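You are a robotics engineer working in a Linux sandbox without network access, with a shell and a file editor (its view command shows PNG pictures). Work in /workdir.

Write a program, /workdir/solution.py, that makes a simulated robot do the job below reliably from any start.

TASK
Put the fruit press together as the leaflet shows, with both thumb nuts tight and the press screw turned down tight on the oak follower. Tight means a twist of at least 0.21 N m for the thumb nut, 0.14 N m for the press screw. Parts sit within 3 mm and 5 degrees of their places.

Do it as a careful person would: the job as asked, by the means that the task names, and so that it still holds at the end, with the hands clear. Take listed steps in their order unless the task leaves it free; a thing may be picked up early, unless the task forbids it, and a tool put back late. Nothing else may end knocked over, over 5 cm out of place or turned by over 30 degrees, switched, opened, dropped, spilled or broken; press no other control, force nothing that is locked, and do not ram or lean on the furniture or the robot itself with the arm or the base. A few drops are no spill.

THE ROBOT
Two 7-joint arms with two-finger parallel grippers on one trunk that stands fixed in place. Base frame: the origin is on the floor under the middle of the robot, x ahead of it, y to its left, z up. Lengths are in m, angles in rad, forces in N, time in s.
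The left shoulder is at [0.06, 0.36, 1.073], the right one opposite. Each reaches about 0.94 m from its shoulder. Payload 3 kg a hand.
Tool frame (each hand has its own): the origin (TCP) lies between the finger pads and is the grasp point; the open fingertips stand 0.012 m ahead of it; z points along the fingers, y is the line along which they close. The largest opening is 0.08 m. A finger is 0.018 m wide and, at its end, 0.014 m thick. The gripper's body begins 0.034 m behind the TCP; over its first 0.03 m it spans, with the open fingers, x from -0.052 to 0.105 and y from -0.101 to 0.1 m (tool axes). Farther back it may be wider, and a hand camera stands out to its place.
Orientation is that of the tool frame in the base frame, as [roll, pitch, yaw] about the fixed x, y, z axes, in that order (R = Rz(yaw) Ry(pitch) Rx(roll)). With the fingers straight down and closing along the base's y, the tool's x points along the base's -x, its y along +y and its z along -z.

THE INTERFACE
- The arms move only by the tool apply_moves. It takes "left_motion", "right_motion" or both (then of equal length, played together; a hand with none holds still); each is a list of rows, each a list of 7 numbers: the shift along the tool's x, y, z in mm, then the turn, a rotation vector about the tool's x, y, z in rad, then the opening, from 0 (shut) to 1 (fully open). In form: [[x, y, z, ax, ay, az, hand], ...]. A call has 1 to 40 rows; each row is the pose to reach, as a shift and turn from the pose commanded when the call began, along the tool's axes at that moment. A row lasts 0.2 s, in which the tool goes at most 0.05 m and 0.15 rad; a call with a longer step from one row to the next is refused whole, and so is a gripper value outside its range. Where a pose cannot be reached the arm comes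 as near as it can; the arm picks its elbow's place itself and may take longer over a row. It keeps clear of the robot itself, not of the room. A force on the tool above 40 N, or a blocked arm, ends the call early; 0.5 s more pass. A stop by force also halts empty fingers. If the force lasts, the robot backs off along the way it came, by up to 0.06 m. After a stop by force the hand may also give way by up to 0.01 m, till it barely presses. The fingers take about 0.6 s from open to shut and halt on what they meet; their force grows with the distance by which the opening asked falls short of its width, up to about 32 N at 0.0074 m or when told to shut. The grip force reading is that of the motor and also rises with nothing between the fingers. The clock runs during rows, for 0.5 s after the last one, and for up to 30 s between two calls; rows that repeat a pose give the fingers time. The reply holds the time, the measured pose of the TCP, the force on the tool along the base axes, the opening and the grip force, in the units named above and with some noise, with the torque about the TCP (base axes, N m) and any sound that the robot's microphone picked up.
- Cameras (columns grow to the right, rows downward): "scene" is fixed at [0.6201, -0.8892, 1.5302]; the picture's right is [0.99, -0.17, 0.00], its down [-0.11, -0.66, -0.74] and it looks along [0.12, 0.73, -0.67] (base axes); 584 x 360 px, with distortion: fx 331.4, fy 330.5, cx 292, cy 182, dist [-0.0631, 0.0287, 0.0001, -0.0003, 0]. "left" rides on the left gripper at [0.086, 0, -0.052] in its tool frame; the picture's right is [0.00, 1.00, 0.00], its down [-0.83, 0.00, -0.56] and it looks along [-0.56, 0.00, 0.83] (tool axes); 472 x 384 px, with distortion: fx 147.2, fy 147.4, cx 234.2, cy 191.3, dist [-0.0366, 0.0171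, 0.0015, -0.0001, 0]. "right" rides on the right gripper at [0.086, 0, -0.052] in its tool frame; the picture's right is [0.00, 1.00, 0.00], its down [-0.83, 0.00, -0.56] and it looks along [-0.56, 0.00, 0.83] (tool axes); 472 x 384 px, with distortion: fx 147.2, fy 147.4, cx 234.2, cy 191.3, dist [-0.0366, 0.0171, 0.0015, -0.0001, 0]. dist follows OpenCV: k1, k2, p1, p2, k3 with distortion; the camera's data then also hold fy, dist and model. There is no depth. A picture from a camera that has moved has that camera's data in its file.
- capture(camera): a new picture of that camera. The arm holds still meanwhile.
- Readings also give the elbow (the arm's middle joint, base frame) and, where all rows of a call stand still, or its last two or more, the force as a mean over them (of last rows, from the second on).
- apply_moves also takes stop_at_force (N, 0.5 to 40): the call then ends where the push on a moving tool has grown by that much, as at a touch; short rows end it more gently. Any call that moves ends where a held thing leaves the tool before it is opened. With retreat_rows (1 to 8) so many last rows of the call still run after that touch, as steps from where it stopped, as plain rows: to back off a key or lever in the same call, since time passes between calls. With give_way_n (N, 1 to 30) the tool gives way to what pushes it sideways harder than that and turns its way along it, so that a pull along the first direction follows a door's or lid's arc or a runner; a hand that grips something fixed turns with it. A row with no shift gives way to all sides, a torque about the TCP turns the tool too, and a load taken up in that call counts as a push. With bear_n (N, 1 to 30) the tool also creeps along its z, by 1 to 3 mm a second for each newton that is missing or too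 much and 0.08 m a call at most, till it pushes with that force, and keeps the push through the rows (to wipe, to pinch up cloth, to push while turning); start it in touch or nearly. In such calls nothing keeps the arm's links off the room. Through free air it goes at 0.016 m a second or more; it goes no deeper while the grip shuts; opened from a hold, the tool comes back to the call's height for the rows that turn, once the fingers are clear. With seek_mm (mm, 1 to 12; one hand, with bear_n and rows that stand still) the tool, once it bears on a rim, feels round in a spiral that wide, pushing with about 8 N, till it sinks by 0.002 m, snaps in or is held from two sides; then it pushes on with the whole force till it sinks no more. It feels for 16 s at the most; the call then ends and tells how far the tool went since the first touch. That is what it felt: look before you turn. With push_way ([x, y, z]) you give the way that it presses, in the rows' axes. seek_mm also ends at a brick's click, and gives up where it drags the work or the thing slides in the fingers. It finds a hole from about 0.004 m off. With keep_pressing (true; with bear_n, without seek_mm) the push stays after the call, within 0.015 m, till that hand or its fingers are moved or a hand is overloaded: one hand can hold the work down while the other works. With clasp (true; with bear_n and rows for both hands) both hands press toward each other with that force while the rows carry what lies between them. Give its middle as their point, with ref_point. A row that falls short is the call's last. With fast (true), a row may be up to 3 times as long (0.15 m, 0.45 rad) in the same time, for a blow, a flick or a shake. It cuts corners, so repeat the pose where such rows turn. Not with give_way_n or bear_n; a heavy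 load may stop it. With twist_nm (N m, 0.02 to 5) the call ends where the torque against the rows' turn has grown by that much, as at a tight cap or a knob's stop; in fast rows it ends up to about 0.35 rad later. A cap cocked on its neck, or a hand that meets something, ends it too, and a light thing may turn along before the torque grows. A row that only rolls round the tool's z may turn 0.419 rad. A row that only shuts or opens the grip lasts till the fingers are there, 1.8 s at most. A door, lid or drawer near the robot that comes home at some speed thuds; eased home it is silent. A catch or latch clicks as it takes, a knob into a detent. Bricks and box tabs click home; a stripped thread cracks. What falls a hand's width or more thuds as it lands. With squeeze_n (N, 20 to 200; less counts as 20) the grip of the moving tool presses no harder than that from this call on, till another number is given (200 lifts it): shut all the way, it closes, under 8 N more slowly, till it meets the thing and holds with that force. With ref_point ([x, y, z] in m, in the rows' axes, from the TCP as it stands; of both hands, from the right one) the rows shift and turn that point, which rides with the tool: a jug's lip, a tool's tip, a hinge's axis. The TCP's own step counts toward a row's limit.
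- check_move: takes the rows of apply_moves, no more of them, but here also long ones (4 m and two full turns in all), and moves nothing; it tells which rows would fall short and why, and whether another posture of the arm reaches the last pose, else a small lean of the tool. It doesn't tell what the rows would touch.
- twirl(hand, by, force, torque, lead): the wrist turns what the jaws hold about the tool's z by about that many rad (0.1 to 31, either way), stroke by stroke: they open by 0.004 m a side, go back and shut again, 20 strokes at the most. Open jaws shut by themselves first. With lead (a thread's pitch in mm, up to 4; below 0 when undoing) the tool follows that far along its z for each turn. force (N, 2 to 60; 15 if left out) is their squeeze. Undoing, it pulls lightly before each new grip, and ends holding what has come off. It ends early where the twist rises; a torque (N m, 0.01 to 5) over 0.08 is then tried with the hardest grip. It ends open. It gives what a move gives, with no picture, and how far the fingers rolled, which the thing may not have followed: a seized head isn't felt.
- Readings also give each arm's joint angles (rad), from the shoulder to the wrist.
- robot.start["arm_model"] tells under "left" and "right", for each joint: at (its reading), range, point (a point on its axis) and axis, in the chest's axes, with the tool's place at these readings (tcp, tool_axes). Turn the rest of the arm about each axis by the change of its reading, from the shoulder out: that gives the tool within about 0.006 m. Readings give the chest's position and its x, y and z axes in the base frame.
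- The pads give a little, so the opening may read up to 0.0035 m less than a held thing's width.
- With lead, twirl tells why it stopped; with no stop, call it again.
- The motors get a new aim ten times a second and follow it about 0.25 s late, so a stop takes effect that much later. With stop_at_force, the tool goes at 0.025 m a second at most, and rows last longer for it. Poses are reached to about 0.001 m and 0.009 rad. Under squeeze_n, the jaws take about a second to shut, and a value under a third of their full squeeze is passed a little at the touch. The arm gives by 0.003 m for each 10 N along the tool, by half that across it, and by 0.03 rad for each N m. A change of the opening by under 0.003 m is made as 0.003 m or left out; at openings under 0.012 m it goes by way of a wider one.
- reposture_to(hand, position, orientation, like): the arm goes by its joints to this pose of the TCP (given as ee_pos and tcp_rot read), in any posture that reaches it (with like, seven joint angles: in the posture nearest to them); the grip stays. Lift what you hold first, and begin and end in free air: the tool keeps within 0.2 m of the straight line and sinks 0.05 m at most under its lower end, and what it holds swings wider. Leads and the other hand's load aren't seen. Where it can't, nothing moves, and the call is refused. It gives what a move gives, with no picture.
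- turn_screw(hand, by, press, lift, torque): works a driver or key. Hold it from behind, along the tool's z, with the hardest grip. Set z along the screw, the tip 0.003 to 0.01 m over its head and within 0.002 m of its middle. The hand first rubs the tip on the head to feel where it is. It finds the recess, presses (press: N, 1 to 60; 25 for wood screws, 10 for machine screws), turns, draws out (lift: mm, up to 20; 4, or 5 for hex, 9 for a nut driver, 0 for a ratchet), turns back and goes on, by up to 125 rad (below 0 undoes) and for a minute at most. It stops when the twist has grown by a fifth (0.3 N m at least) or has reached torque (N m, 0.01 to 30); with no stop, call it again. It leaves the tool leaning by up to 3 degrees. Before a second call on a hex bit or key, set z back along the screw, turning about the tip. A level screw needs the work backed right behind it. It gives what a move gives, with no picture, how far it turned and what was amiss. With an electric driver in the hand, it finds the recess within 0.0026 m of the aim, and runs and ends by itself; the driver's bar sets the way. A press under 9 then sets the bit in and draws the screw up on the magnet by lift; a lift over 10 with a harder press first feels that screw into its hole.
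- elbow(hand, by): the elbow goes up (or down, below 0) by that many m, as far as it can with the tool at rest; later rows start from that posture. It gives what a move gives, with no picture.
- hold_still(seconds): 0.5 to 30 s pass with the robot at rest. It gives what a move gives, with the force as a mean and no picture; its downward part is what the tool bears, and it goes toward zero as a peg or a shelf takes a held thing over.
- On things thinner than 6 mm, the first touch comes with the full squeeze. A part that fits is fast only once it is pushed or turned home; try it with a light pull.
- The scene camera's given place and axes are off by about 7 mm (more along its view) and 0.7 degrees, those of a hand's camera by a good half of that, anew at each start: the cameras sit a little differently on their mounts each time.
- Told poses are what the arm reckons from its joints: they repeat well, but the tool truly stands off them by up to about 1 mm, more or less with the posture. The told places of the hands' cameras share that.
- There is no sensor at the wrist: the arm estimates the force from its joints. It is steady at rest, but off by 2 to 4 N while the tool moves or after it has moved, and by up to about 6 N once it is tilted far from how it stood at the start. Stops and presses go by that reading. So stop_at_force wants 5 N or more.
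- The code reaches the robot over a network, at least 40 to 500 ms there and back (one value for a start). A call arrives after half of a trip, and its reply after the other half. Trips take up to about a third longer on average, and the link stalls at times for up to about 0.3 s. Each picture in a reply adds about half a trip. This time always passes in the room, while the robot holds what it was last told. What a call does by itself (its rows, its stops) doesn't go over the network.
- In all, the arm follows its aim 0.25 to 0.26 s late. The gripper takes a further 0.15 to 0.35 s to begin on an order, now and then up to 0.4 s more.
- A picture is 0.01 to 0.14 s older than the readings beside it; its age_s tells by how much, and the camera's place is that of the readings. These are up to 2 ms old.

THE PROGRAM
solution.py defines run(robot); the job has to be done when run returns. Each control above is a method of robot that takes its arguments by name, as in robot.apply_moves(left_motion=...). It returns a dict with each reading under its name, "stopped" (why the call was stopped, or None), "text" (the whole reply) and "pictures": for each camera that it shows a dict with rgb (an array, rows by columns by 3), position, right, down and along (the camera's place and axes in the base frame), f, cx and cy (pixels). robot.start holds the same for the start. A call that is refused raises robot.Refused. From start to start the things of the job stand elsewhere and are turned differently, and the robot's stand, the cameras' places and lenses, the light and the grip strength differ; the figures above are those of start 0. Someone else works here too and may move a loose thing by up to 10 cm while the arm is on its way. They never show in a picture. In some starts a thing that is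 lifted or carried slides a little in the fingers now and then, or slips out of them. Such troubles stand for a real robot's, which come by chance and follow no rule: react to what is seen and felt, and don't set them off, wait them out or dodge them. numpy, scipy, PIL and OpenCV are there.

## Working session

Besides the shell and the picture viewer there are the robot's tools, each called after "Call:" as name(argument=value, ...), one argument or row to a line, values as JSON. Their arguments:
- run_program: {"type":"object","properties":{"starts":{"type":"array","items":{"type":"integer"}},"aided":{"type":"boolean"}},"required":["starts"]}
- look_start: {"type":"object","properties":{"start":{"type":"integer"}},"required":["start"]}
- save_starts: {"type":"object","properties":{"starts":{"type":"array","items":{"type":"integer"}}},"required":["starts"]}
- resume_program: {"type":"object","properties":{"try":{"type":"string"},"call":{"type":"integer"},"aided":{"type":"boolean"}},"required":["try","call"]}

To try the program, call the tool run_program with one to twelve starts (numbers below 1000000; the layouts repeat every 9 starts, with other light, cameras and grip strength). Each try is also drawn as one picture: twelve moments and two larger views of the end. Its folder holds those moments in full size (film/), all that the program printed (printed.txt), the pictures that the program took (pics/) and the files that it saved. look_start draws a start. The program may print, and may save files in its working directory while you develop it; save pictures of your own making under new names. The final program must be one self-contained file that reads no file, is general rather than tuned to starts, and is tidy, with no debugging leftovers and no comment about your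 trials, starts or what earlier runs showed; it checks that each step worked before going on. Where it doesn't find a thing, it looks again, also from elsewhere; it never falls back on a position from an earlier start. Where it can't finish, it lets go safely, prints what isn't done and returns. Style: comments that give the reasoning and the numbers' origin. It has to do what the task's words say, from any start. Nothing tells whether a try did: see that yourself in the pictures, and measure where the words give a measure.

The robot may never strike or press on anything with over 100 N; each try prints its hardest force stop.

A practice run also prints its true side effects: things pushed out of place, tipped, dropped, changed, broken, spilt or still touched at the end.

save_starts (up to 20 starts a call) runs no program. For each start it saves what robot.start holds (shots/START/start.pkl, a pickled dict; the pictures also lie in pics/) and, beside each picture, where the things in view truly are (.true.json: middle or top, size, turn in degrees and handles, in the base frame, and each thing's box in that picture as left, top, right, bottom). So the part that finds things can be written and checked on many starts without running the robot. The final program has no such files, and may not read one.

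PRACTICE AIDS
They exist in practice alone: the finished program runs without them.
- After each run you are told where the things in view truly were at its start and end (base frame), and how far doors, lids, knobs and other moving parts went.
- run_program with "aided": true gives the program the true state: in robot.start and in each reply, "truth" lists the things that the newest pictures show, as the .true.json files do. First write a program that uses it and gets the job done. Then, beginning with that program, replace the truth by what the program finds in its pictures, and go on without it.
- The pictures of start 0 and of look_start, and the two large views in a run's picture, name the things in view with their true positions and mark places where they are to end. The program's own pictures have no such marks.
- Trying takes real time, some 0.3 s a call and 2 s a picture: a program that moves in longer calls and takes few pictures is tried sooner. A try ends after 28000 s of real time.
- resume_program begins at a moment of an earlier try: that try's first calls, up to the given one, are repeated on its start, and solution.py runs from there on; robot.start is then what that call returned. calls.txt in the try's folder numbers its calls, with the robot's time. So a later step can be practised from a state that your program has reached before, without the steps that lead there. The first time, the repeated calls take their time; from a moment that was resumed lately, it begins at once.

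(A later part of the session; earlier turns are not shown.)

```bash
cd /workdir; cat src/c_vision.py src/d_arm.py
```

```text
# ----------------------------------------------------------------------------------------------
# Seeing
# ----------------------------------------------------------------------------------------------

# Colours as log(R / G), log(G / B) and log brightness, less those of the bench: middles and half widths.
COLOURS = {RED: ((1.15, 0.07, -0.5), (0.7, 0.25, 2)), OAK: ((0.29, 0.38, 0), (0.15, 0.19, 1)),
           WALNUT: ((0.17, 0.19, -0.4), (0.11, 0.13, 0.9)), BRASS: ((0.27, 0.85, -0.2), (0.2, 0.48, 1.2)),
           PALE: ((0.05, 0.06, 0.45), (0.12, 0.12, 0.48)), BLACK: ((0.04, 0.02, -0.9), (0.13, 0.13, 0.62)),
           GREY: ((0, 0, -0.1), (0.09, 0.09, 0.6))}
FOUND = 0.3  # a part that is there scores 0.4 to 0.8, anything else under 0.2 as a rule
STILL_THERE = 0.18  # where a part is expected, less proof will do


class Eye:
    """A hand camera: how it truly sits on its mount, and what the bench's grey looks like to it."""

    def __init__(self):
        self.correction = np.eye(4)
        self.grey = None


class View:
    """One picture, freed of distortion, with its edge and colour maps."""

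    def __init__(self, picture, eye, hand):
        self.eye, self.hand = eye, hand
        self.told = frame(picture['position'])
        self.told[:3, :3] = Rotation.from_matrix(np.c_[picture['right'], picture['down'], picture['along']]).as_matrix()
        self.focal = np.array([picture['f'], picture.get('fy', picture['f'])])
        self.centre = np.array([picture['cx'], picture['cy']])
        lens = np.array([[self.focal[0], 0, self.centre[0]], [0, self.focal[1], self.centre[1]], [0, 0, 1]])
        self.size = np.array(picture['rgb'].shape[1::-1])
        maps = cv2.initUndistortRectifyMap(lens, np.array(picture.get('dist', [0.0] * 5), float), None, lens,
                                           tuple(int(n) for n in self.size), cv2.CV_32FC1)
        image = cv2.remap(picture['rgb'].astype(np.float32), *maps, cv2.INTER_CUBIC, borderMode=cv2.BORDER_REPLICATE)
        # Lower down the picture shows only the gripper's body.
        self.size[1] = self.centre[1] + 0.75 * self.focal[1]
        self.image = image[:self.size[1]].clip(0, 255)
        self.slope_u, self.slope_v = (cv2.Scharr(self.image, -1, *way) / 32 for way in ((1, 0), (0, 1)))
        self.ways, self.colours = self.edge_map(), self.colour_maps()

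    def edge_map(self):
        """The way of each edge as a doubled angle; the strength levels off above the grain's.

        Colour counts double, since wood and bench differ more in colour than in brightness.
        """
        level = self.image.mean(2, keepdims=True)
        image = level + 2 * cv2.GaussianBlur(self.image - level, (0, 0), 0.7)
        u, v = (cv2.Scharr(image, -1, *way) / 32 for way in ((1, 0), (0, 1)))
        uu, vv, uv = (u * u).mean(2), (v * v).mean(2), (u * v).mean(2)
        return np.dstack([uu - vv, 2 * uv]) / (uu + vv + 1 + 4 * np.percentile(uu + vv, 25))[..., None]

    def colour_maps(self):
        light = np.log(cv2.GaussianBlur(self.image, (0, 0), 0.7) + 6)
        level = light.mean(2)
        tint = np.dstack([light[..., :2] - light[..., 1:], level])
        if self.eye.grey is None:
            # The bench is the commonest grey in a first view from above.
            greys = tint[:int(0.8 * len(tint))].reshape(-1, 3)
            self.eye.grey = np.median(greys[np.abs(greys[:, :2]).max(1) < 0.25], 0)
        maps = [1 / (1 + (((tint - self.eye.grey - middle) / width) ** 2).sum(2) ** 2)
                for middle, width in COLOURS.values()]
        maps.append(np.clip((cv2.GaussianBlur(level, (0, 0), 4) - level) / 0.2, 0, 1))
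        return [m.astype(np.float32) for m in maps]

    @property
    def pose(self):
        return self.told @ self.eye.correction

    def pixels(self, points):
        """Where points in the camera's axes show, and whether they are in the picture."""
        depth = np.maximum(points[..., 2:], 1e-3)
        pixels = points[..., :2] / depth * self.focal + self.centre
        return pixels, (depth[..., 0] > 0.01) & ((pixels > 6) & (pixels < self.size - 7)).all(-1)

    @staticmethod
    def across(points, tangents):
        """Unit normals, in the picture, of edges given in the camera's axes."""
        way = unit(tangents[..., :2] * points[..., 2:] - points[..., :2] * tangents[..., 2:])
        return np.stack([-way[..., 1], way[..., 0]], -1)

    def visible(self, thing, others):
        """The edges and colour spots of a thing that nothing known hides, in the thing's own axes."""
        eye = (inverse(thing.pose) @ self.pose)[:3, 3]
        edges, spots = thing.shape.outline(eye, self.focal[0]), thing.shape.spots
        points = np.vstack([edges[:, :3], spots[:, :3]])
        seen = self.pixels(carry(inverse(self.pose) @ thing.pose, points))[1]
        seen[seen] = ~thing.shape.hides(points[seen], eye, -0.001)
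        for other in [self.hand, *others]:
            if other.original is not thing.original:
                into = inverse(other.pose)
                seen[seen] = ~other.shape.hides(carry(into @ thing.pose, points[seen]), (into @ self.pose)[:3, 3], 0.001)
        return edges[seen[:len(edges)]], spots[seen[len(edges):]]

    def evidence(self, edges, spots, poses):
        """For many poses of a thing: the sums of edge and of colour agreement, and their counts."""
        into = (inverse(self.pose) @ poses).astype(np.float32)
        turn, shift = into[:, :3, :3].transpose(0, 2, 1), into[:, None, :3, 3]
        sums = np.zeros((4, len(poses)))
        if len(edges):
            points = edges[:, :3].astype(np.float32) @ turn + shift
            pixels, inside = self.pixels(points)
            u, v = np.moveaxis(self.across(points, edges[:, 3:6].astype(np.float32) @ turn), -1, 0)
            ways = lookup(self.ways, pixels)
            sums[0] = ((ways[..., 0] * (u * u - v * v) + ways[..., 1] * 2 * u * v) * inside).sum(1)
            sums[1] = inside.sum(1)
        for colour in np.unique(spots[:, 3]):
            pixels, inside = self.pixels(spots[spots[:, 3] == colour, :3].astype(np.float32) @ turn + shift)
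            sums[2] += (lookup(self.colours[int(colour)], pixels) * inside).sum(1)
            sums[3] += inside.sum(1)
        return sums

    def find_edges(self, edges, pose, reach):
        """Looks across each edge for the picture's own: the pixels found, their normals and weights."""
        into = inverse(self.pose) @ pose
        points = carry(into, edges[:, :3])
        pixels, _ = self.pixels(points)
        normals = self.across(points, edges[:, 3:6] @ into[:3, :3].T)
        dark = np.sign(((self.pixels(points + 1e-4 * edges[:, 6:] @ into[:3, :3].T)[0] - pixels) * normals).sum(1))
        steps = np.arange(-reach - 0.25, reach + 0.3, 0.25)
        line = pixels[:, None] + steps[:, None] * normals[:, None]
        slope = (lookup(self.slope_u, line, cv2.INTER_CUBIC) * normals[:, :1, None]
                 + lookup(self.slope_v, line, cv2.INTER_CUBIC) * normals[:, 1:, None])
        strength = np.where(dark[:, None] == 0, length(slope), -dark[:, None] * slope.sum(2) / np.sqrt(3))
        before, middle, after = strength[:, :-2], strength[:, 1:-1], strength[:, 2:]
        merit = np.where((middle >= before) & (middle > after), middle, 0) * np.exp(-(steps[1:-1] / reach) ** 2)
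        best = np.arange(len(edges)), merit.argmax(1)
        bend = np.minimum(before[best] - 2 * middle[best] + after[best], -1e-6)
        offsets = steps[1:-1][best[1]] + 0.125 * np.clip((before[best] - after[best]) / bend, -1, 1)
        # Slopes under 4 grey levels a pixel are grain; from 16 on an edge counts in full.
        weights = np.where(merit[best] > 0, np.clip((middle[best] - 4) / 12, 0, 1), 0)
        return pixels + offsets[:, None] * normals, normals, weights


def lookup(image, pixels, how=cv2.INTER_LINEAR):
    return cv2.remap(image, np.clip(pixels, -9, 9999).astype(np.float32), None, how)


def scores(views, samples, poses):
    """How well the pictures bear out each pose, from 0 to 1: edge agreement, scaled by that of colour."""
    result = []
    for chunk in np.array_split(poses, len(poses) // 2000 + 1):
        edge, edge_count, colour, colour_count = sum(view.evidence(*sample, chunk) for view, sample in zip(views, samples))
        # The added counts keep a few lucky points from passing for a whole part.
        result.append(edge / (edge_count + 5) * (0.3 + 0.7 * (colour + 0.5) / (colour_count + 1)))
    return np.concatenate(result)


def score(views, thing, others):
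    return scores(views, [view.visible(thing, others) for view in views], thing.pose[None])[0]


def fit(views, thing, others, spread, pivot=None, eye_spread=(0,) * 6, reaches=(3, 2, 1.5, 1.5)):
    """Moves a thing till its edges lie on those of the pictures, and returns its pose.

    spread: how far it may plausibly shift and turn, in the axes of pivot; 0 holds that freedom.
    eye_spread: the same for the camera on its mount, which is then corrected along with it.
    """
    pivot = frame(thing.place) if pivot is None else pivot
    spread = np.r_[spread, eye_spread]
    eye, start = views[0].eye, views[0].eye.correction
    change, pose = np.zeros(12), thing.pose
    for reach in reaches:
        samples = [view.visible(thing.at(pose), others)[0] for view in views]
        found = [(view, edges[:, :3], *view.find_edges(edges, pose, reach))
                 for view, edges in zip(views, samples) if len(edges)]
        for _ in range(4):
            # Gauss-Newton steps in units of the spread; an edge is taken to be good to a pixel.
            normal, pull = np.eye(12), -change / np.maximum(spread, 1e-9)
            for view, points, pixels, normals, weights in found:
                into = inverse(view.pose)
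                points = carry(into @ pose, points)
                misses = ((view.pixels(points)[0] - pixels) * normals).sum(1)
                slope = normals * view.focal / points[:, 2:]
                slope = np.c_[slope, -(slope * points[:, :2]).sum(1) / points[:, 2]]
                axes, origin = (into @ pivot)[:3, :3], carry(into @ pivot, change[:3])
                rates = np.c_[slope @ axes, np.cross(points - origin, slope) @ axes, -slope, -np.cross(points, slope)] * spread
                weights = weights / (1 + (misses / (0.3 * reach)) ** 2)
                normal += rates.T @ (rates * weights[:, None])
                pull -= rates.T @ (misses * weights)
            change += np.linalg.solve(normal, pull) * spread
            pose = pivot @ frame(change[:3], turn=change[3:6]) @ inverse(pivot) @ thing.pose
            eye.correction = start @ frame(change[6:9], turn=change[9:])
    return pose


def moved(pose, pivot, changes):
    """A pose after each of many changes: three shifts and three turns in the axes of pivot."""
    moves = np.tile(np.eye(4), (len(changes), 1, 1))
    moves[:, :3, :3], moves[:, :3, 3] = Rotation.from_rotvec(changes[:, 3:]).as_matrix(), changes[:, :3]
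    return pivot @ moves @ (inverse(pivot) @ pose)


def variants(pose, pivot, *ranges):
    return moved(pose, pivot, np.stack(np.meshgrid(*ranges, indexing='ij'), -1).reshape(-1, 6))


def span(half, step):
    count = int(round(half / step))
    return step * np.arange(-count, count + 1)


def match(views, thing, others, shift, turn, step=0.002):
    """The best pose of a thing on its support within a shift and a turn of where it is, and its score."""
    middle = thing.skin.mean(0)
    size = length((thing.skin - middle)[:, :2]).max()
    poses = variants(thing.pose, frame(middle), span(shift, step), span(shift, step), [0], [0], [0],
                     span(turn, 1.5 * step / size))
    marks = scores(views, [view.visible(thing, others) for view in views], poses)
    return poses[marks.argmax()], marks.max()


def settle(views, thing, others, shift, turn):
    """Like match, but to a fraction of a pixel."""
    pose, _ = match(views, thing, others, shift, turn)
    pose = fit(views, thing.at(pose), others, (0.003, 0.003, 0, 0, 0, 0.2 * turn))
    return pose, score(views, thing.at(pose), others)


def search(views, thing, others, middle, half, turn):
    """Looks for a thing all over a piece of the bench; returns its best pose and the score.

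    turn: how far, either way, it may be turned from how it stands now.
    Its colours, on a coarse grid, pick the places at which its edges are then tried.
    """
    step, size = 0.008, length(thing.shape.skin - thing.shape.skin.mean(0)).max()
    yaw_step = min(0.3, 2 * step / size)
    start = shifted(thing.pose, (middle - thing.skin.mean(0)) * (1, 1, 0))
    poses = variants(start, frame(middle), span(half[0], step), span(half[1], step), [0], [0], [0], span(turn, yaw_step))
    # Each of its colours has to show, so their shares are multiplied.
    spots = thing.shape.spots[~thing.shape.hides(thing.shape.spots[:, :3], thing.pose[2, :3], -0.0005)]
    marks = np.ones(len(poses))
    for colour in set(spots[:, 3]) - {HOLE}:
        sample = np.random.default_rng(0).permutation(spots[spots[:, 3] == colour])[:20]
        for chunk in np.array_split(np.arange(len(poses)), len(poses) // 20000 + 1):
            *_, agreement, count = sum(view.evidence([], sample, poses[chunk]) for view in views)
            marks[chunk] *= 0.1 + agreement / (count + 0.3 * len(sample))
    anchors = carry(inverse(start), middle + circle(0.5 * size * (turn > 0), count=2))
    ends = anchors @ poses[:, :3, :3].transpose(0, 2, 1) + poses[:, None, :3, 3]
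    taken = cKDTree(np.vstack([other.skin[:, :2] for other in others] + [np.zeros(2)]))
    room = 0.3 * np.ptp(thing.shape.skin, axis=0)[:2].min()
    marks[taken.query(ends.mean(1)[:, :2], distance_upper_bound=room)[0] < room] = 0
    found = []
    for _ in range(20):
        best = marks.argmax()
        found.append(match(views, thing.at(poses[best]), others, 1.6 * step, yaw_step * (turn > 0), 0.003))
        marks[length(ends - ends[best]).max(1) < 2.6 * step] = 0
    found.sort(key=lambda hit: -hit[1] * (taken.query(thing.at(hit[0]).middle[:2])[0] > room))
    return max((settle(views, thing.at(pose), others, 0.006, 0.1 * (turn > 0)) for pose, _ in found[:4]), key=lambda hit: hit[1])


class Clues:
    """Where a picture shows a shape's colours although nothing known explains them."""

    def __init__(self, view, shape, others, on_bench):
        self.view = view
        chosen = np.random.default_rng(0).permutation(len(shape.skin))[:80]
        self.points, self.coat = shape.skin[chosen].astype(np.float32), shape.coat[chosen].astype(np.float32)
        # The known things are painted from the back to the front, with their depth and colour.
        points = carry(inverse(view.pose), np.vstack([other.skin for other in others]))
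        colours = np.concatenate([other.shape.coat[:, 3] for other in others])
        pixels, inside = view.pixels(points)
        known = np.full((*view.image.shape[:2], 2), -1, np.float32)
        for k in sorted(np.flatnonzero(inside), key=lambda k: -points[k, 2]):
            radius = 0.6 * Shape.SKIN_SPACING * view.focal[0] / points[k, 2]
            cv2.circle(known, np.round(pixels[k]).astype(int), round(radius), (points[k, 2], colours[k]), -1)
        self.depth = np.where(known[..., 0] < 0, np.inf, known[..., 0]).astype(np.float32)
        beyond = (known[..., 0] < 0) & ~on_bench
        self.maps = {}
        for colour in set(self.coat[:, 3].astype(int)):
            # Steel that faces up mirrors the pale ceiling, but only in a streak.
            surprise = view.colours[PALE] - 0.25 if colour == MIRROR else view.colours[colour] - 0.4
            self.maps[colour] = np.where(beyond | (known[..., 1] == colour), np.minimum(surprise, 0.03), surprise)

    def likeness(self, poses):
        """For many poses of the shape: the sum of the clues over what would show of it."""
        into = (inverse(self.view.pose) @ poses).astype(np.float32)
        turn = into[:, :3, :3].transpose(0, 2, 1)
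        points = self.points @ turn + into[:, None, :3, 3]
        pixels, inside = self.view.pixels(points)
        shown = np.maximum(0, -np.einsum('npk,npk->np', self.coat[:, :3] @ turn, unit(points)))
        shown *= inside & (points[..., 2] < lookup(self.depth, pixels, cv2.INTER_NEAREST) + 0.012)
        shown *= np.where(self.coat[:, 3] == MIRROR, np.maximum(0, poses[:, 2, :3] @ self.coat[:, :3].T), 1)
        return sum((lookup(image, pixels) * shown) @ (self.coat[:, 3] == colour) for colour, image in self.maps.items())


def climb(thing, rate, shift, scales):
    """Shifts and turns a thing at random, by ever less, and keeps what rates best; returns it and its rating."""
    dice, size = np.random.default_rng(0), np.ptp(thing.shape.skin, axis=0) / 2
    # About each axis it is turned so far that its surface moves as much as by the shift.
    spread = shift / np.r_[1, 1, 1, np.hypot(np.roll(size, 1), np.roll(size, 2))]
    for scale in scales:
        pivot = shifted(thing.pose, thing.middle - thing.place)
        poses = moved(thing.pose, pivot, dice.normal(size=(500, 6)) * spread * np.linspace(0, scale, 500)[:, None])
        marks = rate(poses)
        thing = thing.at(poses[marks.argmax()])
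    return thing, marks.max()


def sharpen(views, thing, others):
    """Brings a thing that is right to a few mm onto the pictures' edges, in all six freedoms."""
    for shift in 0.005, 0.003:
        samples = [view.visible(thing, others) for view in views]
        thing, _ = climb(thing, partial(scores, views, samples), shift, (1, 0.7, 0.5))
    return thing.at(fit(views, thing, others, (0.002, 0.002, 0.002, 0.1, 0.1, 0.1), frame(thing.middle), reaches=(2, 1.5)))


def lay_out(views, thing, others, floor):
    """A thing in every way in which it can rest on a floor about where it is, each at its best fit."""
    rests, skin = thing.shape.rests, thing.shape.skin
    depths = ((thing.shape.corners - skin.mean(0) * UP) @ rests.T).max(0)
    for down in rests[np.unique(np.c_[rests[:, 2], 100 * depths].round(1), axis=0, return_index=True)[1]]:
        laid = thing.resting(down, floor)
        for pose in variants(laid.pose, frame(laid.middle), [0], [0], [0], [0], [0], ANY_YAW[::2]):
            yield thing.at(settle(views, thing.at(pose), others, 0.008, TURN / 24)[0])


def guess(clues, thing, relief, middle, half):
    """Likely poses of a thing that may stand, lie or lean anywhere near a place, the likeliest first."""
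    dice, count, found = np.random.default_rng(0), 20000, []
    centre = carry(inverse(thing.pose), thing.middle)

    def rate(poses):
        return np.concatenate([sum(clue.likeness(chunk) for clue in clues) for chunk in np.array_split(poses, len(poses) // 2000 + 1)])

    for tilts in np.zeros(count), dice.normal(TURN / 4, 0.3, count), np.arccos(dice.uniform(-1, 1, count)):
        poses = np.tile(np.eye(4), (count, 1, 1))
        poses[:, :3, :3] = Rotation.from_euler('ZYZ', np.insert(dice.uniform(0, TURN, (count, 2)), 1, tilts, 1)).as_matrix()
        places = middle + dice.uniform(-half, half, (count, 3))
        poses[:, :3, 3] = places - poses[:, :3, :3] @ centre
        poses[:, 2, 3] -= relief.clearance(clues[0].points @ poses[:, :3, :3].transpose(0, 2, 1) + poses[:, None, :3, 3])
        marks = rate(poses)
        for _ in range(6):
            best = marks.argmax()
            found.append(climb(thing.at(poses[best]), rate, 0.01, (1, 1, 0.7, 0.5, 0.3)))
            marks[length((places - places[best])[:, :2]) < half / 8] = -np.inf
    return [thing for thing, _ in sorted(found, key=lambda hit: -hit[1])]


# ----------------------------------------------------------------------------------------------
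# The arms. A stance is [x, y, z, yaw, lean toward x, lean toward y]: unlike a pose, it tells which
# way round the wrist is wound. At yaw 0 the camera is on the robot's side of the fingers.
# ----------------------------------------------------------------------------------------------

FULL_OPENING, FINGERTIP = 0.08, 0.012


class Mishap(Exception):
    """Something went wrong that another attempt may mend."""


class Trouble(Exception):
    """The job cannot be finished."""


def tool_pose(stance):
    return frame(stance[:3], turn=(stance[5], -stance[4], 0)) @ frame(yaw=stance[3]) @ FINGERS_DOWN


def stance_of(pose, near_yaw):
    fingers = pose[:3, 2]
    lean = unit(fingers[:2]) * np.arctan2(length(fingers[:2]), -fingers[2])
    yaw = bearing(-(frame(turn=(-lean[1], lean[0], 0)) @ pose)[:3, 0])
    return np.r_[pose[:3, 3], yaw + TURN * np.round((near_yaw - yaw) / TURN), lean]


def raised(stance, by):
    return stance + np.r_[0, 0, by, 0, 0, 0]


def between(start, end, step):
    """The stances of the rows from one stance to another; a row may turn by 0.15 rad at most."""
    change = end - start
    count = int(np.ceil(max(length(change[:3]) / step, (abs(change[3]) + length(change[4:])) / 0.14, 1)))
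    return [start + change * k / count for k in range(1, count + 1)]


class Arm:
    """One arm, its camera, and the part that it holds."""

    def __init__(self, robot, side):
        self.robot, self.side, self.reply = robot, side, robot.start
        self.sign = 1 if side == 'left' else -1
        self.shoulder = np.add(robot.start['chest position'], (0.06, 0.36 * self.sign, 0))
        self.eye = Eye()
        self.opening = min(self.width, FULL_OPENING)
        self.load = None  # the part in the fingers, with its pose in the tool frame
        self.load_width = 0.0
        self.adopt_reading()

    @property
    def pose(self):
        turn = Rotation.from_euler('xyz', self.reply[f'{self.side}_tcp_rot']).as_rotvec()
        return frame(self.reply[f'{self.side}_ee_pos'], turn=turn)

    @property
    def width(self):
        return self.reply[f'{self.side}_gripper_width']

    @property
    def drift(self):
        """How far the tool stands from where it was told to."""
        return stance_of(self.pose, self.aim[3]) - self.aim

    def adopt_reading(self):
        """Rows count from the pose last commanded, which is kept in aim; after a halt that is the pose read."""
        wrist = self.reply[f'{self.side}_joint angles'][6]
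        self.aim = stance_of(self.pose, self.azimuth(self.pose[:3, 3]) + self.sign * wrist)

    def azimuth(self, place):
        return bearing(place[:3] - self.shoulder)

    def distance(self, place):
        return length((place[:3] - self.shoulder)[:2])

    def easy_yaw(self, place):
        """The yaw at which the last joint is in the middle of its range of 2.86 rad either way."""
        return self.azimuth(place) - self.sign * TURN / 8

    def stance_for(self, pose):
        return stance_of(pose, self.easy_yaw(pose[:3, 3]))

    def knuckle(self, pose):
        """The pose of the sixth joint: 0.207 m behind the TCP, and 0.088 m aside toward the shoulder."""
        wrist, fingers = pose[:3, 3] - 0.207 * pose[:3, 2], pose[:3, 2]
        axis = unit(np.cross(fingers, self.shoulder - wrist))
        aside = np.cross(axis, fingers)
        return np.vstack([np.c_[fingers, aside, axis, wrist + 0.088 * aside], [0, 0, 0, 1]])

    def slack(self, pose):
        """The reach to spare: stretched, the arm holds that joint 0.719 m out, of which 0.01 m are not used."""
        return 0.709 - length(self.knuckle(pose)[:3, 3] - self.shoulder)

    def within_reach(self, stance):
        """The stance, drawn toward the shoulder as far as need be."""
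        for _ in range(4):
            short = max(0.0, -self.slack(tool_pose(stance)))
            stance = stance - np.r_[short * heading(self.azimuth(stance)), 0, 0, 0]
        return stance

    def play(self, stances, **options):
        """Plays rows through these stances; returns why they were stopped, or None."""
        while stances:
            # A call takes 40 rows, and a rotation vector tells less than half a turn.
            turned = [abs(s[3] - self.aim[3]) + length(s[4:] - self.aim[4:]) for s in stances[:40]]
            count = next((k for k, turn in enumerate(turned) if turn > 2.8), len(turned))
            moves = [inverse(tool_pose(self.aim)) @ tool_pose(stance) for stance in stances[:count]]
            rows = [np.r_[1000 * move[:3, 3], Rotation.from_matrix(move[:3, :3]).as_rotvec(),
                          self.opening / FULL_OPENING].tolist() for move in moves]
            self.reply = self.robot.apply_moves(**{f'{self.side}_motion': rows}, **options)
            stopped, start = self.reply['stopped'], self.aim
            self.aim, stances = stances[count - 1], stances[count:]
            if stopped and "row's line" in stopped:
                way = unit((self.aim - start)[:3])
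                self.aim = self.aim + np.r_[way * (way @ self.drift[:3]), 0, 0, 0]
            elif stopped:
                self.adopt_reading()
            if self.load and self.width < self.load_width - 0.005:
                name, self.load = self.load.name, None
                raise Mishap(f'the {name} slipped out of the fingers')
            if stopped:
                return stopped
        return None

    def go(self, *path, step=0.04):
        """Moves through free air and tells whether it got there. The repeated last row lets the arm settle."""
        stances = [self.aim]
        for stance in path:
            stances += between(stances[-1], stance, step)
        stopped = self.play(stances[1:] + stances[-1:])
        if stopped:
            raise Mishap(f'the {self.side} hand was stopped on its way: {stopped}')
        short = max(length(self.drift[:3]) / 0.002, length(self.drift[3:]) / 0.02)
        if short > 1:
            self.adopt_reading()
        return short < 3

    def feel(self, goal, *careful, force=7):
        """Goes down till it touches or arrives; tells whether it touched. A stop comes 0.25 s late, so within
        4 mm of the heights given as careful the rows are 1.5 mm long, which adds 6 N at most."""
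        stances, start = [], self.aim
        drop, gone = start[2] - goal[2], 0.0
        while gone < drop:
            near = any(-0.004 < start[2] - gone - height < 0.008 for height in careful)
            gone = min(drop, gone + (0.0015 if near else 0.005))
            stances.append(start + (goal - start) * gone / drop)
        return self.play(stances, stop_at_force=force) is not None

    def rub(self, shift):
        """Moves sideways while bearing down with 8 N."""
        down = (-tool_pose(self.aim)[2, :3]).tolist()
        self.play([self.aim] * 4 + between(self.aim, self.aim + np.r_[shift, 0, 0, 0], 0.003), bear_n=8, push_way=down)
        self.adopt_reading()

    def set_fingers(self, opening):
        self.opening = opening
        self.play([self.aim])

    def twirl(self, by, torque, lead):
        """Screws in what is between the fingers, which end open; tells whether the torque was reached."""
        self.reply = self.robot.twirl(hand=self.side, by=by, force=60, torque=torque, lead=lead)
        self.opening = min(self.width, FULL_OPENING)
        self.adopt_reading()
        return 'torque asked for' in (self.reply['stopped'] or '')

    def look(self):
        picture = self.robot.capture(camera=self.side)['pictures'][self.side]
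        return View(picture, self.eye, Thing('fingers', finger_shape(self.width), self.pose))
```

```bash
cd /workdir; cat src/e_bench.py
```

```text
# ----------------------------------------------------------------------------------------------
# The bench and what stands on it
# ----------------------------------------------------------------------------------------------

# Where parts wait in their holders: name of the part and its pose on the holder.
BERTHS = {'rack': [('stave', frame((*slot, RACK_FLOOR))) for slot in RACK_SLOTS],
          'stand': [('sleeve', frame((x, 0, STAND_TOP))) for x in STAND_PEGS] + [('press screw', frame((STAND_SCREW, 0, 0)))]}
SHAPES = {'base': BASE, 'rack': RACK, 'stand': STAND, **{name: kind.shape for name, kind in KINDS.items()}}
ON_BENCH = ['rack', 'rack', 'stand', 'hoop', 'drain disc', 'follower', 'crossbar', 'thumb nut', 'thumb nut']
# How far a search has to turn each of them to meet all its looks.
TURNS = {'base': TURN / 2, 'rack': TURN / 4, 'stand': TURN / 2, 'crossbar': TURN / 4, 'stave': TURN / 4, 'press screw': TURN / 12}


class Bench:
    """All that is known of the work place."""

    def __init__(self):
        self.height = 0.74  # a usual bench; only the first search relies on it
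        self.things = []
        self.front = None  # a pose on the front edge, with x pointing across the bench
        self.ends = None  # how far along that edge the bench has been seen

    def named(self, name):
        return [thing for thing in self.things if thing.name == name]

    @property
    def base(self):
        return self.named('base')[0]

    def loose(self, name):
        return [thing for thing in self.named(name) if thing not in self.base.riders]

    def seated(self, name):
        return [thing for thing in self.base.riders if thing.name == name]

    def lacks(self, name):
        return len(self.named(name)) < len(KINDS[name].seats)

    def holder_of(self, part):
        return next((thing for thing in self.things if part in thing.riders), None)

    def apart_from(self, thing):
        return [other for other in self.things if other is not thing.original and other not in thing.riders]

    def add(self, thing, holder=None):
        self.things.append(thing)
        if holder:
            holder.riders.append(thing)
        return thing

    def remove(self, thing):
        for rider in list(thing.riders):
            self.remove(rider)
        if self.holder_of(thing):
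            self.holder_of(thing).riders.remove(thing)
        self.things.remove(thing)

    def set_height(self, height):
        for thing in self.things:
            thing.pose = shifted(thing.pose, (height - self.height) * UP)
        self.height = height

    def points(self):
        return np.vstack([thing.skin for thing in self.things] + [[[0, 0, self.height]]])

    def gap_under(self, shape, pose):
        return (shape.corners @ pose[2, :3]).min() + pose[2, 3] - self.height

    def find(self, name, views, middle, half):
        """Looks for one more thing of this name that stands on the bench; a holder may be full or empty."""
        thing = Thing(name, SHAPES[name], frame(self.height * UP))
        full = [Thing(part, SHAPES[part], thing.pose @ berth) for part, berth in BERTHS.get(name, [])]
        for thing.riders in [full, []] if full else [[]]:
            pose, mark = search(views, thing.laden(), self.things, middle, half, TURNS.get(name, 0))
            if mark > FOUND:
                self.take_stock(self.add(Thing(name, thing.shape, pose)), views)
                return True
        return False

    def take_stock(self, holder, views):
        """Sees which berths of a holder are taken."""
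        for part, berth in BERTHS.get(holder.name, []):
            self.add(Thing(part, SHAPES[part], holder.pose @ berth), holder)
        for rider in list(holder.riders):
            if self.turn_in_berth(rider, views) < STILL_THERE:
                self.remove(rider)

    def turn_in_berth(self, part, views):
        """Scores a part in its berth. Only the screw is free to turn there, and is turned as the pictures show."""
        pose, mark = match(views, part, self.things, 0.002, TURN / 12 * (part.shape is SCREW), 0.001)
        part.pose = shifted(pose, part.place - pose[:3, 3])
        return mark

    def follow(self, thing, views):
        """Looks for a thing and its riders within the 0.1 m by which someone may move it."""
        whole, others, turn = thing.laden(), self.apart_from(thing), TURNS.get(thing.name, 0)
        stayed = settle(views, whole, others, 0.008, min(turn, 0.1))
        went = search(views, whole, others, whole.skin.mean(0), (0.13, 0.13), turn)
        pose, mark = went if went[1] > max(FOUND, stayed[1] + 0.03) else stayed
        if mark > STILL_THERE:
            thing.move_to(pose)
        return mark > STILL_THERE

    def refresh(self, views, place):
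        """Brings up to date what stands round a place, so that it is not taken for a missing part."""
        for thing in self.things:
            if not self.holder_of(thing) and length((thing.place - place)[:2]) < 0.25:
                if score(views, thing.laden(), self.apart_from(thing)) < FOUND:
                    self.follow(thing, views)
        for name in BERTHS:
            if len(self.named(name)) < ON_BENCH.count(name):
                self.find(name, views, place, (0.2, 0.2))

    def vacancies(self, name):
        """The empty berths and seats for a kind of part: holder and pose."""
        spots = [(holder, holder.pose @ berth) for holder in self.things
                 for part, berth in BERTHS.get(holder.name, []) if part == name]
        spots += [(self.base, seat) for seat in self.base.pose @ KINDS[name].seats]
        return [(holder, pose) for holder, pose in spots
                if all(length((rider.place - pose[:3, 3])[:2]) > 0.01 for rider in holder.riders if rider.name == name)]

    def hunt(self, name, views, middle, half, *hints):
        """Looks for a part that may have fallen in any way; returns the likeliest and its worth."""
        part, relief = Thing(name, SHAPES[name], np.eye(4)), Relief(self.height, self.things)
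        clues = [Clues(view, part.shape, self.things, self.top_in(view)) for view in views]

        def worth(twin):
            """The score, less for floating, for sinking in and, the wider the part, for having turned over."""
            skin = twin.skin
            sunk = -min(thing.shape.gap(carry(inverse(thing.pose), skin), -0.002) for thing in self.things) - 0.002
            turned = np.ptp(part.shape.skin[:, 0]) * (righted(twin).tilt > TURN / 3)
            return (score(views, twin, self.things) - 10 * max(0, relief.clearance(skin) - 0.001) - 2 * turned
                    - 50 * max(0, self.height - 0.001 - skin[:, 2].min()) - 30 * min(sunk, 0.005))

        standing, _ = search(views, part.at(frame(self.height * UP)), self.things, middle, (half, half), TURNS.get(name, 0))
        rough = [*hints, part.at(standing), *guess(clues, part, relief, middle, half)[:8]]
        best = max((sharpen(views, twin, self.things) for twin in rough), key=worth)
        floors = {self.height, max(self.height, relief.tops[relief.cells(best.middle)] - 1e-5)}
        laid = sorted((twin for floor in floors for twin in lay_out(views, best, self.things, floor)), key=worth)[-3:]
        best = max((sharpen(views, twin, self.things) for twin in [best, *laid]), key=worth)
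        # A pose with all six freedoms always fits a little better, and is the less likely.
        found = [(best, worth(best) - 0.05), (laid[-1], worth(laid[-1]))]
        for _, pose in self.vacancies(name):
            if length((pose[:3, 3] - middle)[:2]) < half:
                twin = part.at(pose)
                found.append((twin, self.turn_in_berth(twin, views)))
        return max(found, key=lambda hit: hit[1])

    def adopt(self, part):
        """Adds a part that was hunted down: to its holder if it has fallen into a berth or onto a seat."""
        part, kind = righted(part), KINDS[part.name]
        if part.name not in TURNS:
            # A round part is told with its y level, so that a grip across it can be level too.
            part.pose = part.pose @ frame(yaw=bearing(part.pose[2]))
        for holder, pose in self.vacancies(part.name):
            off = part.place - pose[:3, 3]
            if part.tilt < 0.1 and length(off[:2]) < 0.003 and abs(off[2]) < (kind.guided if kind.lead else 0.003):
                return self.add(Thing(part.name, part.shape, shifted(part.pose, off * (-1, -1, 0))), holder)
        return self.add(Thing(part.name, part.shape, part.pose))

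    def top_in(self, view):
        """Which pixels of a picture look at the bench's grey top."""
        pixels = np.dstack(np.meshgrid(np.arange(view.size[0]), np.arange(view.size[1])))
        rays = np.insert((pixels - view.centre) / view.focal, 2, 1, 2) @ view.pose[:3, :3].T
        spots = view.pose[:3, 3] + rays * (self.height - view.pose[2, 3]) / np.minimum(rays[..., 2:], -1e-3)
        return (abs(self.depth(spots) - 0.2) < 0.17) & (self.ends[0] < spots[..., 1]) & (spots[..., 1] < self.ends[1])

    def find_front(self, views):
        """The bench's front edge: its wooden trim is 0.025 m wide, and behind that the grey begins."""
        xs, ys = np.arange(0.4, 0.9, 0.004), self.base.place[1] + span(0.65, 0.025)
        grid = np.dstack([*np.meshgrid(xs, ys), np.full((len(ys), len(xs)), self.height)])
        grey = np.zeros(grid.shape[:2], bool)
        for view in views:
            pixels, inside = view.pixels(carry(inverse(view.pose), grid))
            grey |= inside & (lookup(view.colours[GREY], pixels) > 0.5)
        runs = grey[:, :-2] & grey[:, 1:-1] & grey[:, 2:]
        slope, start = siegelslopes(xs[runs.argmax(1)][runs.any(1)], ys[runs.any(1)])
        self.front = frame((start - 0.025, 0, self.height), -np.arctan(slope))
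        self.ends = ys[runs.any(1) & (abs(xs[runs.argmax(1)] - start - slope * ys) < 0.02)][[0, -1]]

    def depth(self, points):
        """How far points lie behind the front edge."""
        return carry(inverse(self.front), points)[..., 0]

    def free_places(self, part, shoulder):
        """Places to which a part can be moved as it lies, each with the poses that fit there; the roomy and
        near ones first. They keep to the bench's first 0.33 m: farther back stand the leaflet and whatever else."""
        others = cKDTree(np.vstack([thing.skin[:, :2] for thing in self.apart_from(part)]))
        grid = product(np.arange(0.08, 0.3, 0.03), np.arange(self.ends[0] + 0.1, self.ends[1] - 0.1, 0.03), [0])
        places, middle = carry(self.front, list(grid)), part.middle
        merit = np.minimum(others.query(places[:, :2])[0], 0.1) - 0.2 * length(places - shoulder)
        for place in places[np.argsort(-merit)]:
            twins = [part.at(frame(place * (1, 1, 0), yaw) @ shifted(part.pose, middle * (-1, -1, 0))) for yaw in ANY_YAW]
            poses = [twin.pose for twin in twins if abs(self.depth(twin.skin) - 0.175).max() < 0.155
                     and others.query(twin.skin[::3, :2])[0].min() > 0.025]
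            if poses:
                yield place, poses


# ----------------------------------------------------------------------------------------------
# Choosing grips
# ----------------------------------------------------------------------------------------------

LEAST_ROOM = 0.003  # between the hand's body and anything else; the fingers make do with half of it


class Site:
    """Rates the poses of one hand at a spot to which it comes straight down."""

    def __init__(self, arm, bench, place, rise, part=None, opening=None):
        self.arm, self.bench, self.rise = arm, bench, rise
        self.body_points = self.swept(bench.points(), place, 0.3)
        self.fingers = finger_shape(opening) if part else None
        if part:
            self.finger_points = self.swept(np.vstack([thing.skin for thing in bench.apart_from(part)]), place, 0.15)

    def swept(self, points, place, radius):
        """What the hand passes on its way down is in its way as if it reached down to the bench."""
        points = points[length((points - place)[:, :2]) < radius]
        points = np.vstack([points - drop * UP for drop in np.arange(0, 0.13, 0.02)])
        points = points[points[:, 2] > self.bench.height + 0.005]
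        return points[np.unique(np.round(points / (0.003, 0.003, 0.005)), axis=0, return_index=True)[1]]

    def rate(self, pose):
        """Up to 1 for room round the hand, up to 0.5 for reach to spare, less for a wound wrist; -inf if unfit."""
        room = min(0.02, self.bench.gap_under(BODY, pose))
        if room < LEAST_ROOM or (self.fingers and self.bench.gap_under(self.fingers, pose) < 0.0012):
            return -np.inf
        stance = self.arm.stance_for(pose)
        twist = abs(stance[3] - self.arm.easy_yaw(stance))
        slack = min(self.arm.slack(pose), self.arm.slack(shifted(pose, self.rise * UP)))
        if slack < 0 or twist > 2.5:
            return -np.inf
        room = BODY.gap(carry(inverse(pose), self.body_points), room)
        room = KNUCKLES[self.arm.side].gap(carry(inverse(self.arm.knuckle(pose)), self.body_points), room)
        if self.fingers:
            room = min(room, 2 * self.fingers.gap(carry(inverse(pose), self.finger_points), 0.01))
        return 1.3 - 0.006 / room + min(slack, 0.025) / 0.05 - 0.03 * twist ** 2 if room > LEAST_ROOM else -np.inf


def fingertip_poses(arm, spot, leans, yaws):
    """Poses that set the shut fingertips on a spot, with the fingers pointing away from the shoulder."""
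    return [frame(spot + 0.009 * np.sin(lean) * UP, arm.azimuth(spot)) @ frame(turn=(0, -lean, 0))
            @ frame(FINGERTIP * UP, yaw) @ FINGERS_DOWN for lean in leans for yaw in yaws]


def best_of(options, rate):
    marks = [rate(option) for option in options]
    return options[int(np.argmax(marks))], max(marks)


@dataclass
class Plan:
    """An arm takes a part with a grip, and brings it to a goal."""

    mark: float = -np.inf
    arm: Arm = None
    part: Thing = None
    grip: np.ndarray = None
    width: float = 0.0
    opening: float = 0.0
    goal: np.ndarray = None

    def __bool__(self):
        return bool(np.isfinite(self.mark))


def plan_seat(arm, bench, part, seat):
    """The best grip with which this arm can take a part and lower it onto a seat.

    The part is symmetric, so only the hand's lean and offset have to be the same at both ends;
    the plan's goal is the seat, turned as it suits the hand there.
    """
    kind = KINDS[part.name]
    source = Site(arm, bench, part.middle, 0.05, part, kind.opening)
    target = Site(arm, bench, seat[:3, 3], kind.entry - kind.last + 0.018)
    best = Plan()
    for lean in sorted(span(0.9, 0.075), key=abs):
        # No grip rates over 3, so the search ends when the lean alone costs more than is to be won.
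        if best.mark > 3 - 1.5 * abs(lean):
            break
        for offset in kind.offsets:
            grips = [grip_at(kind.floor, yaw, lean, offset) for yaw in kind.yaws]
            first, first_mark = best_of(grips, lambda grip: source.rate(part.pose @ grip) - slant(part.pose @ grip))
            if np.isfinite(first_mark):
                second, second_mark = best_of(grips, lambda grip: target.rate(shifted(seat, kind.last * UP) @ grip))
                mark = first_mark + second_mark - 1.5 * abs(lean)
                if mark > best.mark:
                    best = Plan(mark, arm, part, first, kind.width, kind.opening, seat @ second @ inverse(first))
    return best


def slant(pose):
    """What it costs that the fingers do not close level; beyond 30 degrees they cannot come from above."""
    return abs(pose[2, 1]) if abs(pose[2, 1]) < 0.5 and pose[2, 2] < -0.45 else np.inf


def pinches(arm, bench, part):
    """All the ways in which this arm can take a part as it lies, as plans without a goal."""
    kind = KINDS[part.name]
    for floor, width, yaws in (kind.floor, kind.width, kind.yaws), *kind.pinches:
        opening = width + kind.opening - kind.width
        site = Site(arm, bench, part.middle, 0.05, part, opening)
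        for yaw, lean, offset in product(yaws, span(TURN / 2, 0.1), kind.offsets):
            pose = part.pose @ grip_at(floor, yaw, lean, offset)
            # On a low part the pads' corners have to do, so the hand may stay up to 0.01 m higher.
            for lift in np.arange(0, 0.011, 0.002) if np.isfinite(slant(pose)) else []:
                mark = site.rate(shifted(pose, lift * UP)) - slant(pose) - 40 * lift
                if np.isfinite(mark):
                    yield Plan(mark, arm, part, inverse(part.pose) @ shifted(pose, lift * UP), width, opening)
                    break


def lies(bench, plan):
    """The ways in which a part held so can be laid on the bench, the more upright the better."""
    part, across = plan.part, plan.grip[:3, 1]
    for down in part.shape.rests[(abs(part.shape.rests @ across) < 0.15) & (part.shape.rests @ plan.grip[:3, 2] > 0.3)]:
        down = unit(down - across * (down @ across))
        tilt = righted(part.resting(down, 0)).tilt
        # A part lower than 0.035 m may be let go a little askew, and rocks into place.
        for skew in span(0.2, 0.1) if np.ptp(part.shape.corners @ down) < 0.035 else [0]:
            pose = part.resting(Rotation.from_rotvec(skew * across).apply(down), bench.height).pose
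            room = min(0.02, bench.gap_under(BODY, pose @ plan.grip))
            if room > LEAST_ROOM and (KINDS[part.name].stands or tilt > 1):
                steep = -(pose @ plan.grip)[2, 2] - (part.pose @ plan.grip)[2, 2]
                yield replace(plan, mark=plan.mark - 0.006 / room - 4 * tilt - 2 * abs(skew) + 3 * steep, goal=pose)


def landings(bench, plan):
    """The plan, with its goal moved to free places of the bench at which the hand has room too."""
    part = plan.part.at(plan.goal)
    for place, poses in islice(bench.free_places(part, plan.arm.shoulder), 0, 40, 4):
        site = Site(plan.arm, bench, place, 0.05, part, plan.opening)
        plans = [replace(plan, mark=site.rate(pose @ plan.grip), goal=pose) for pose in poses]
        yield from sorted(filter(None, plans), key=lambda landing: -landing.mark)[::2]
```

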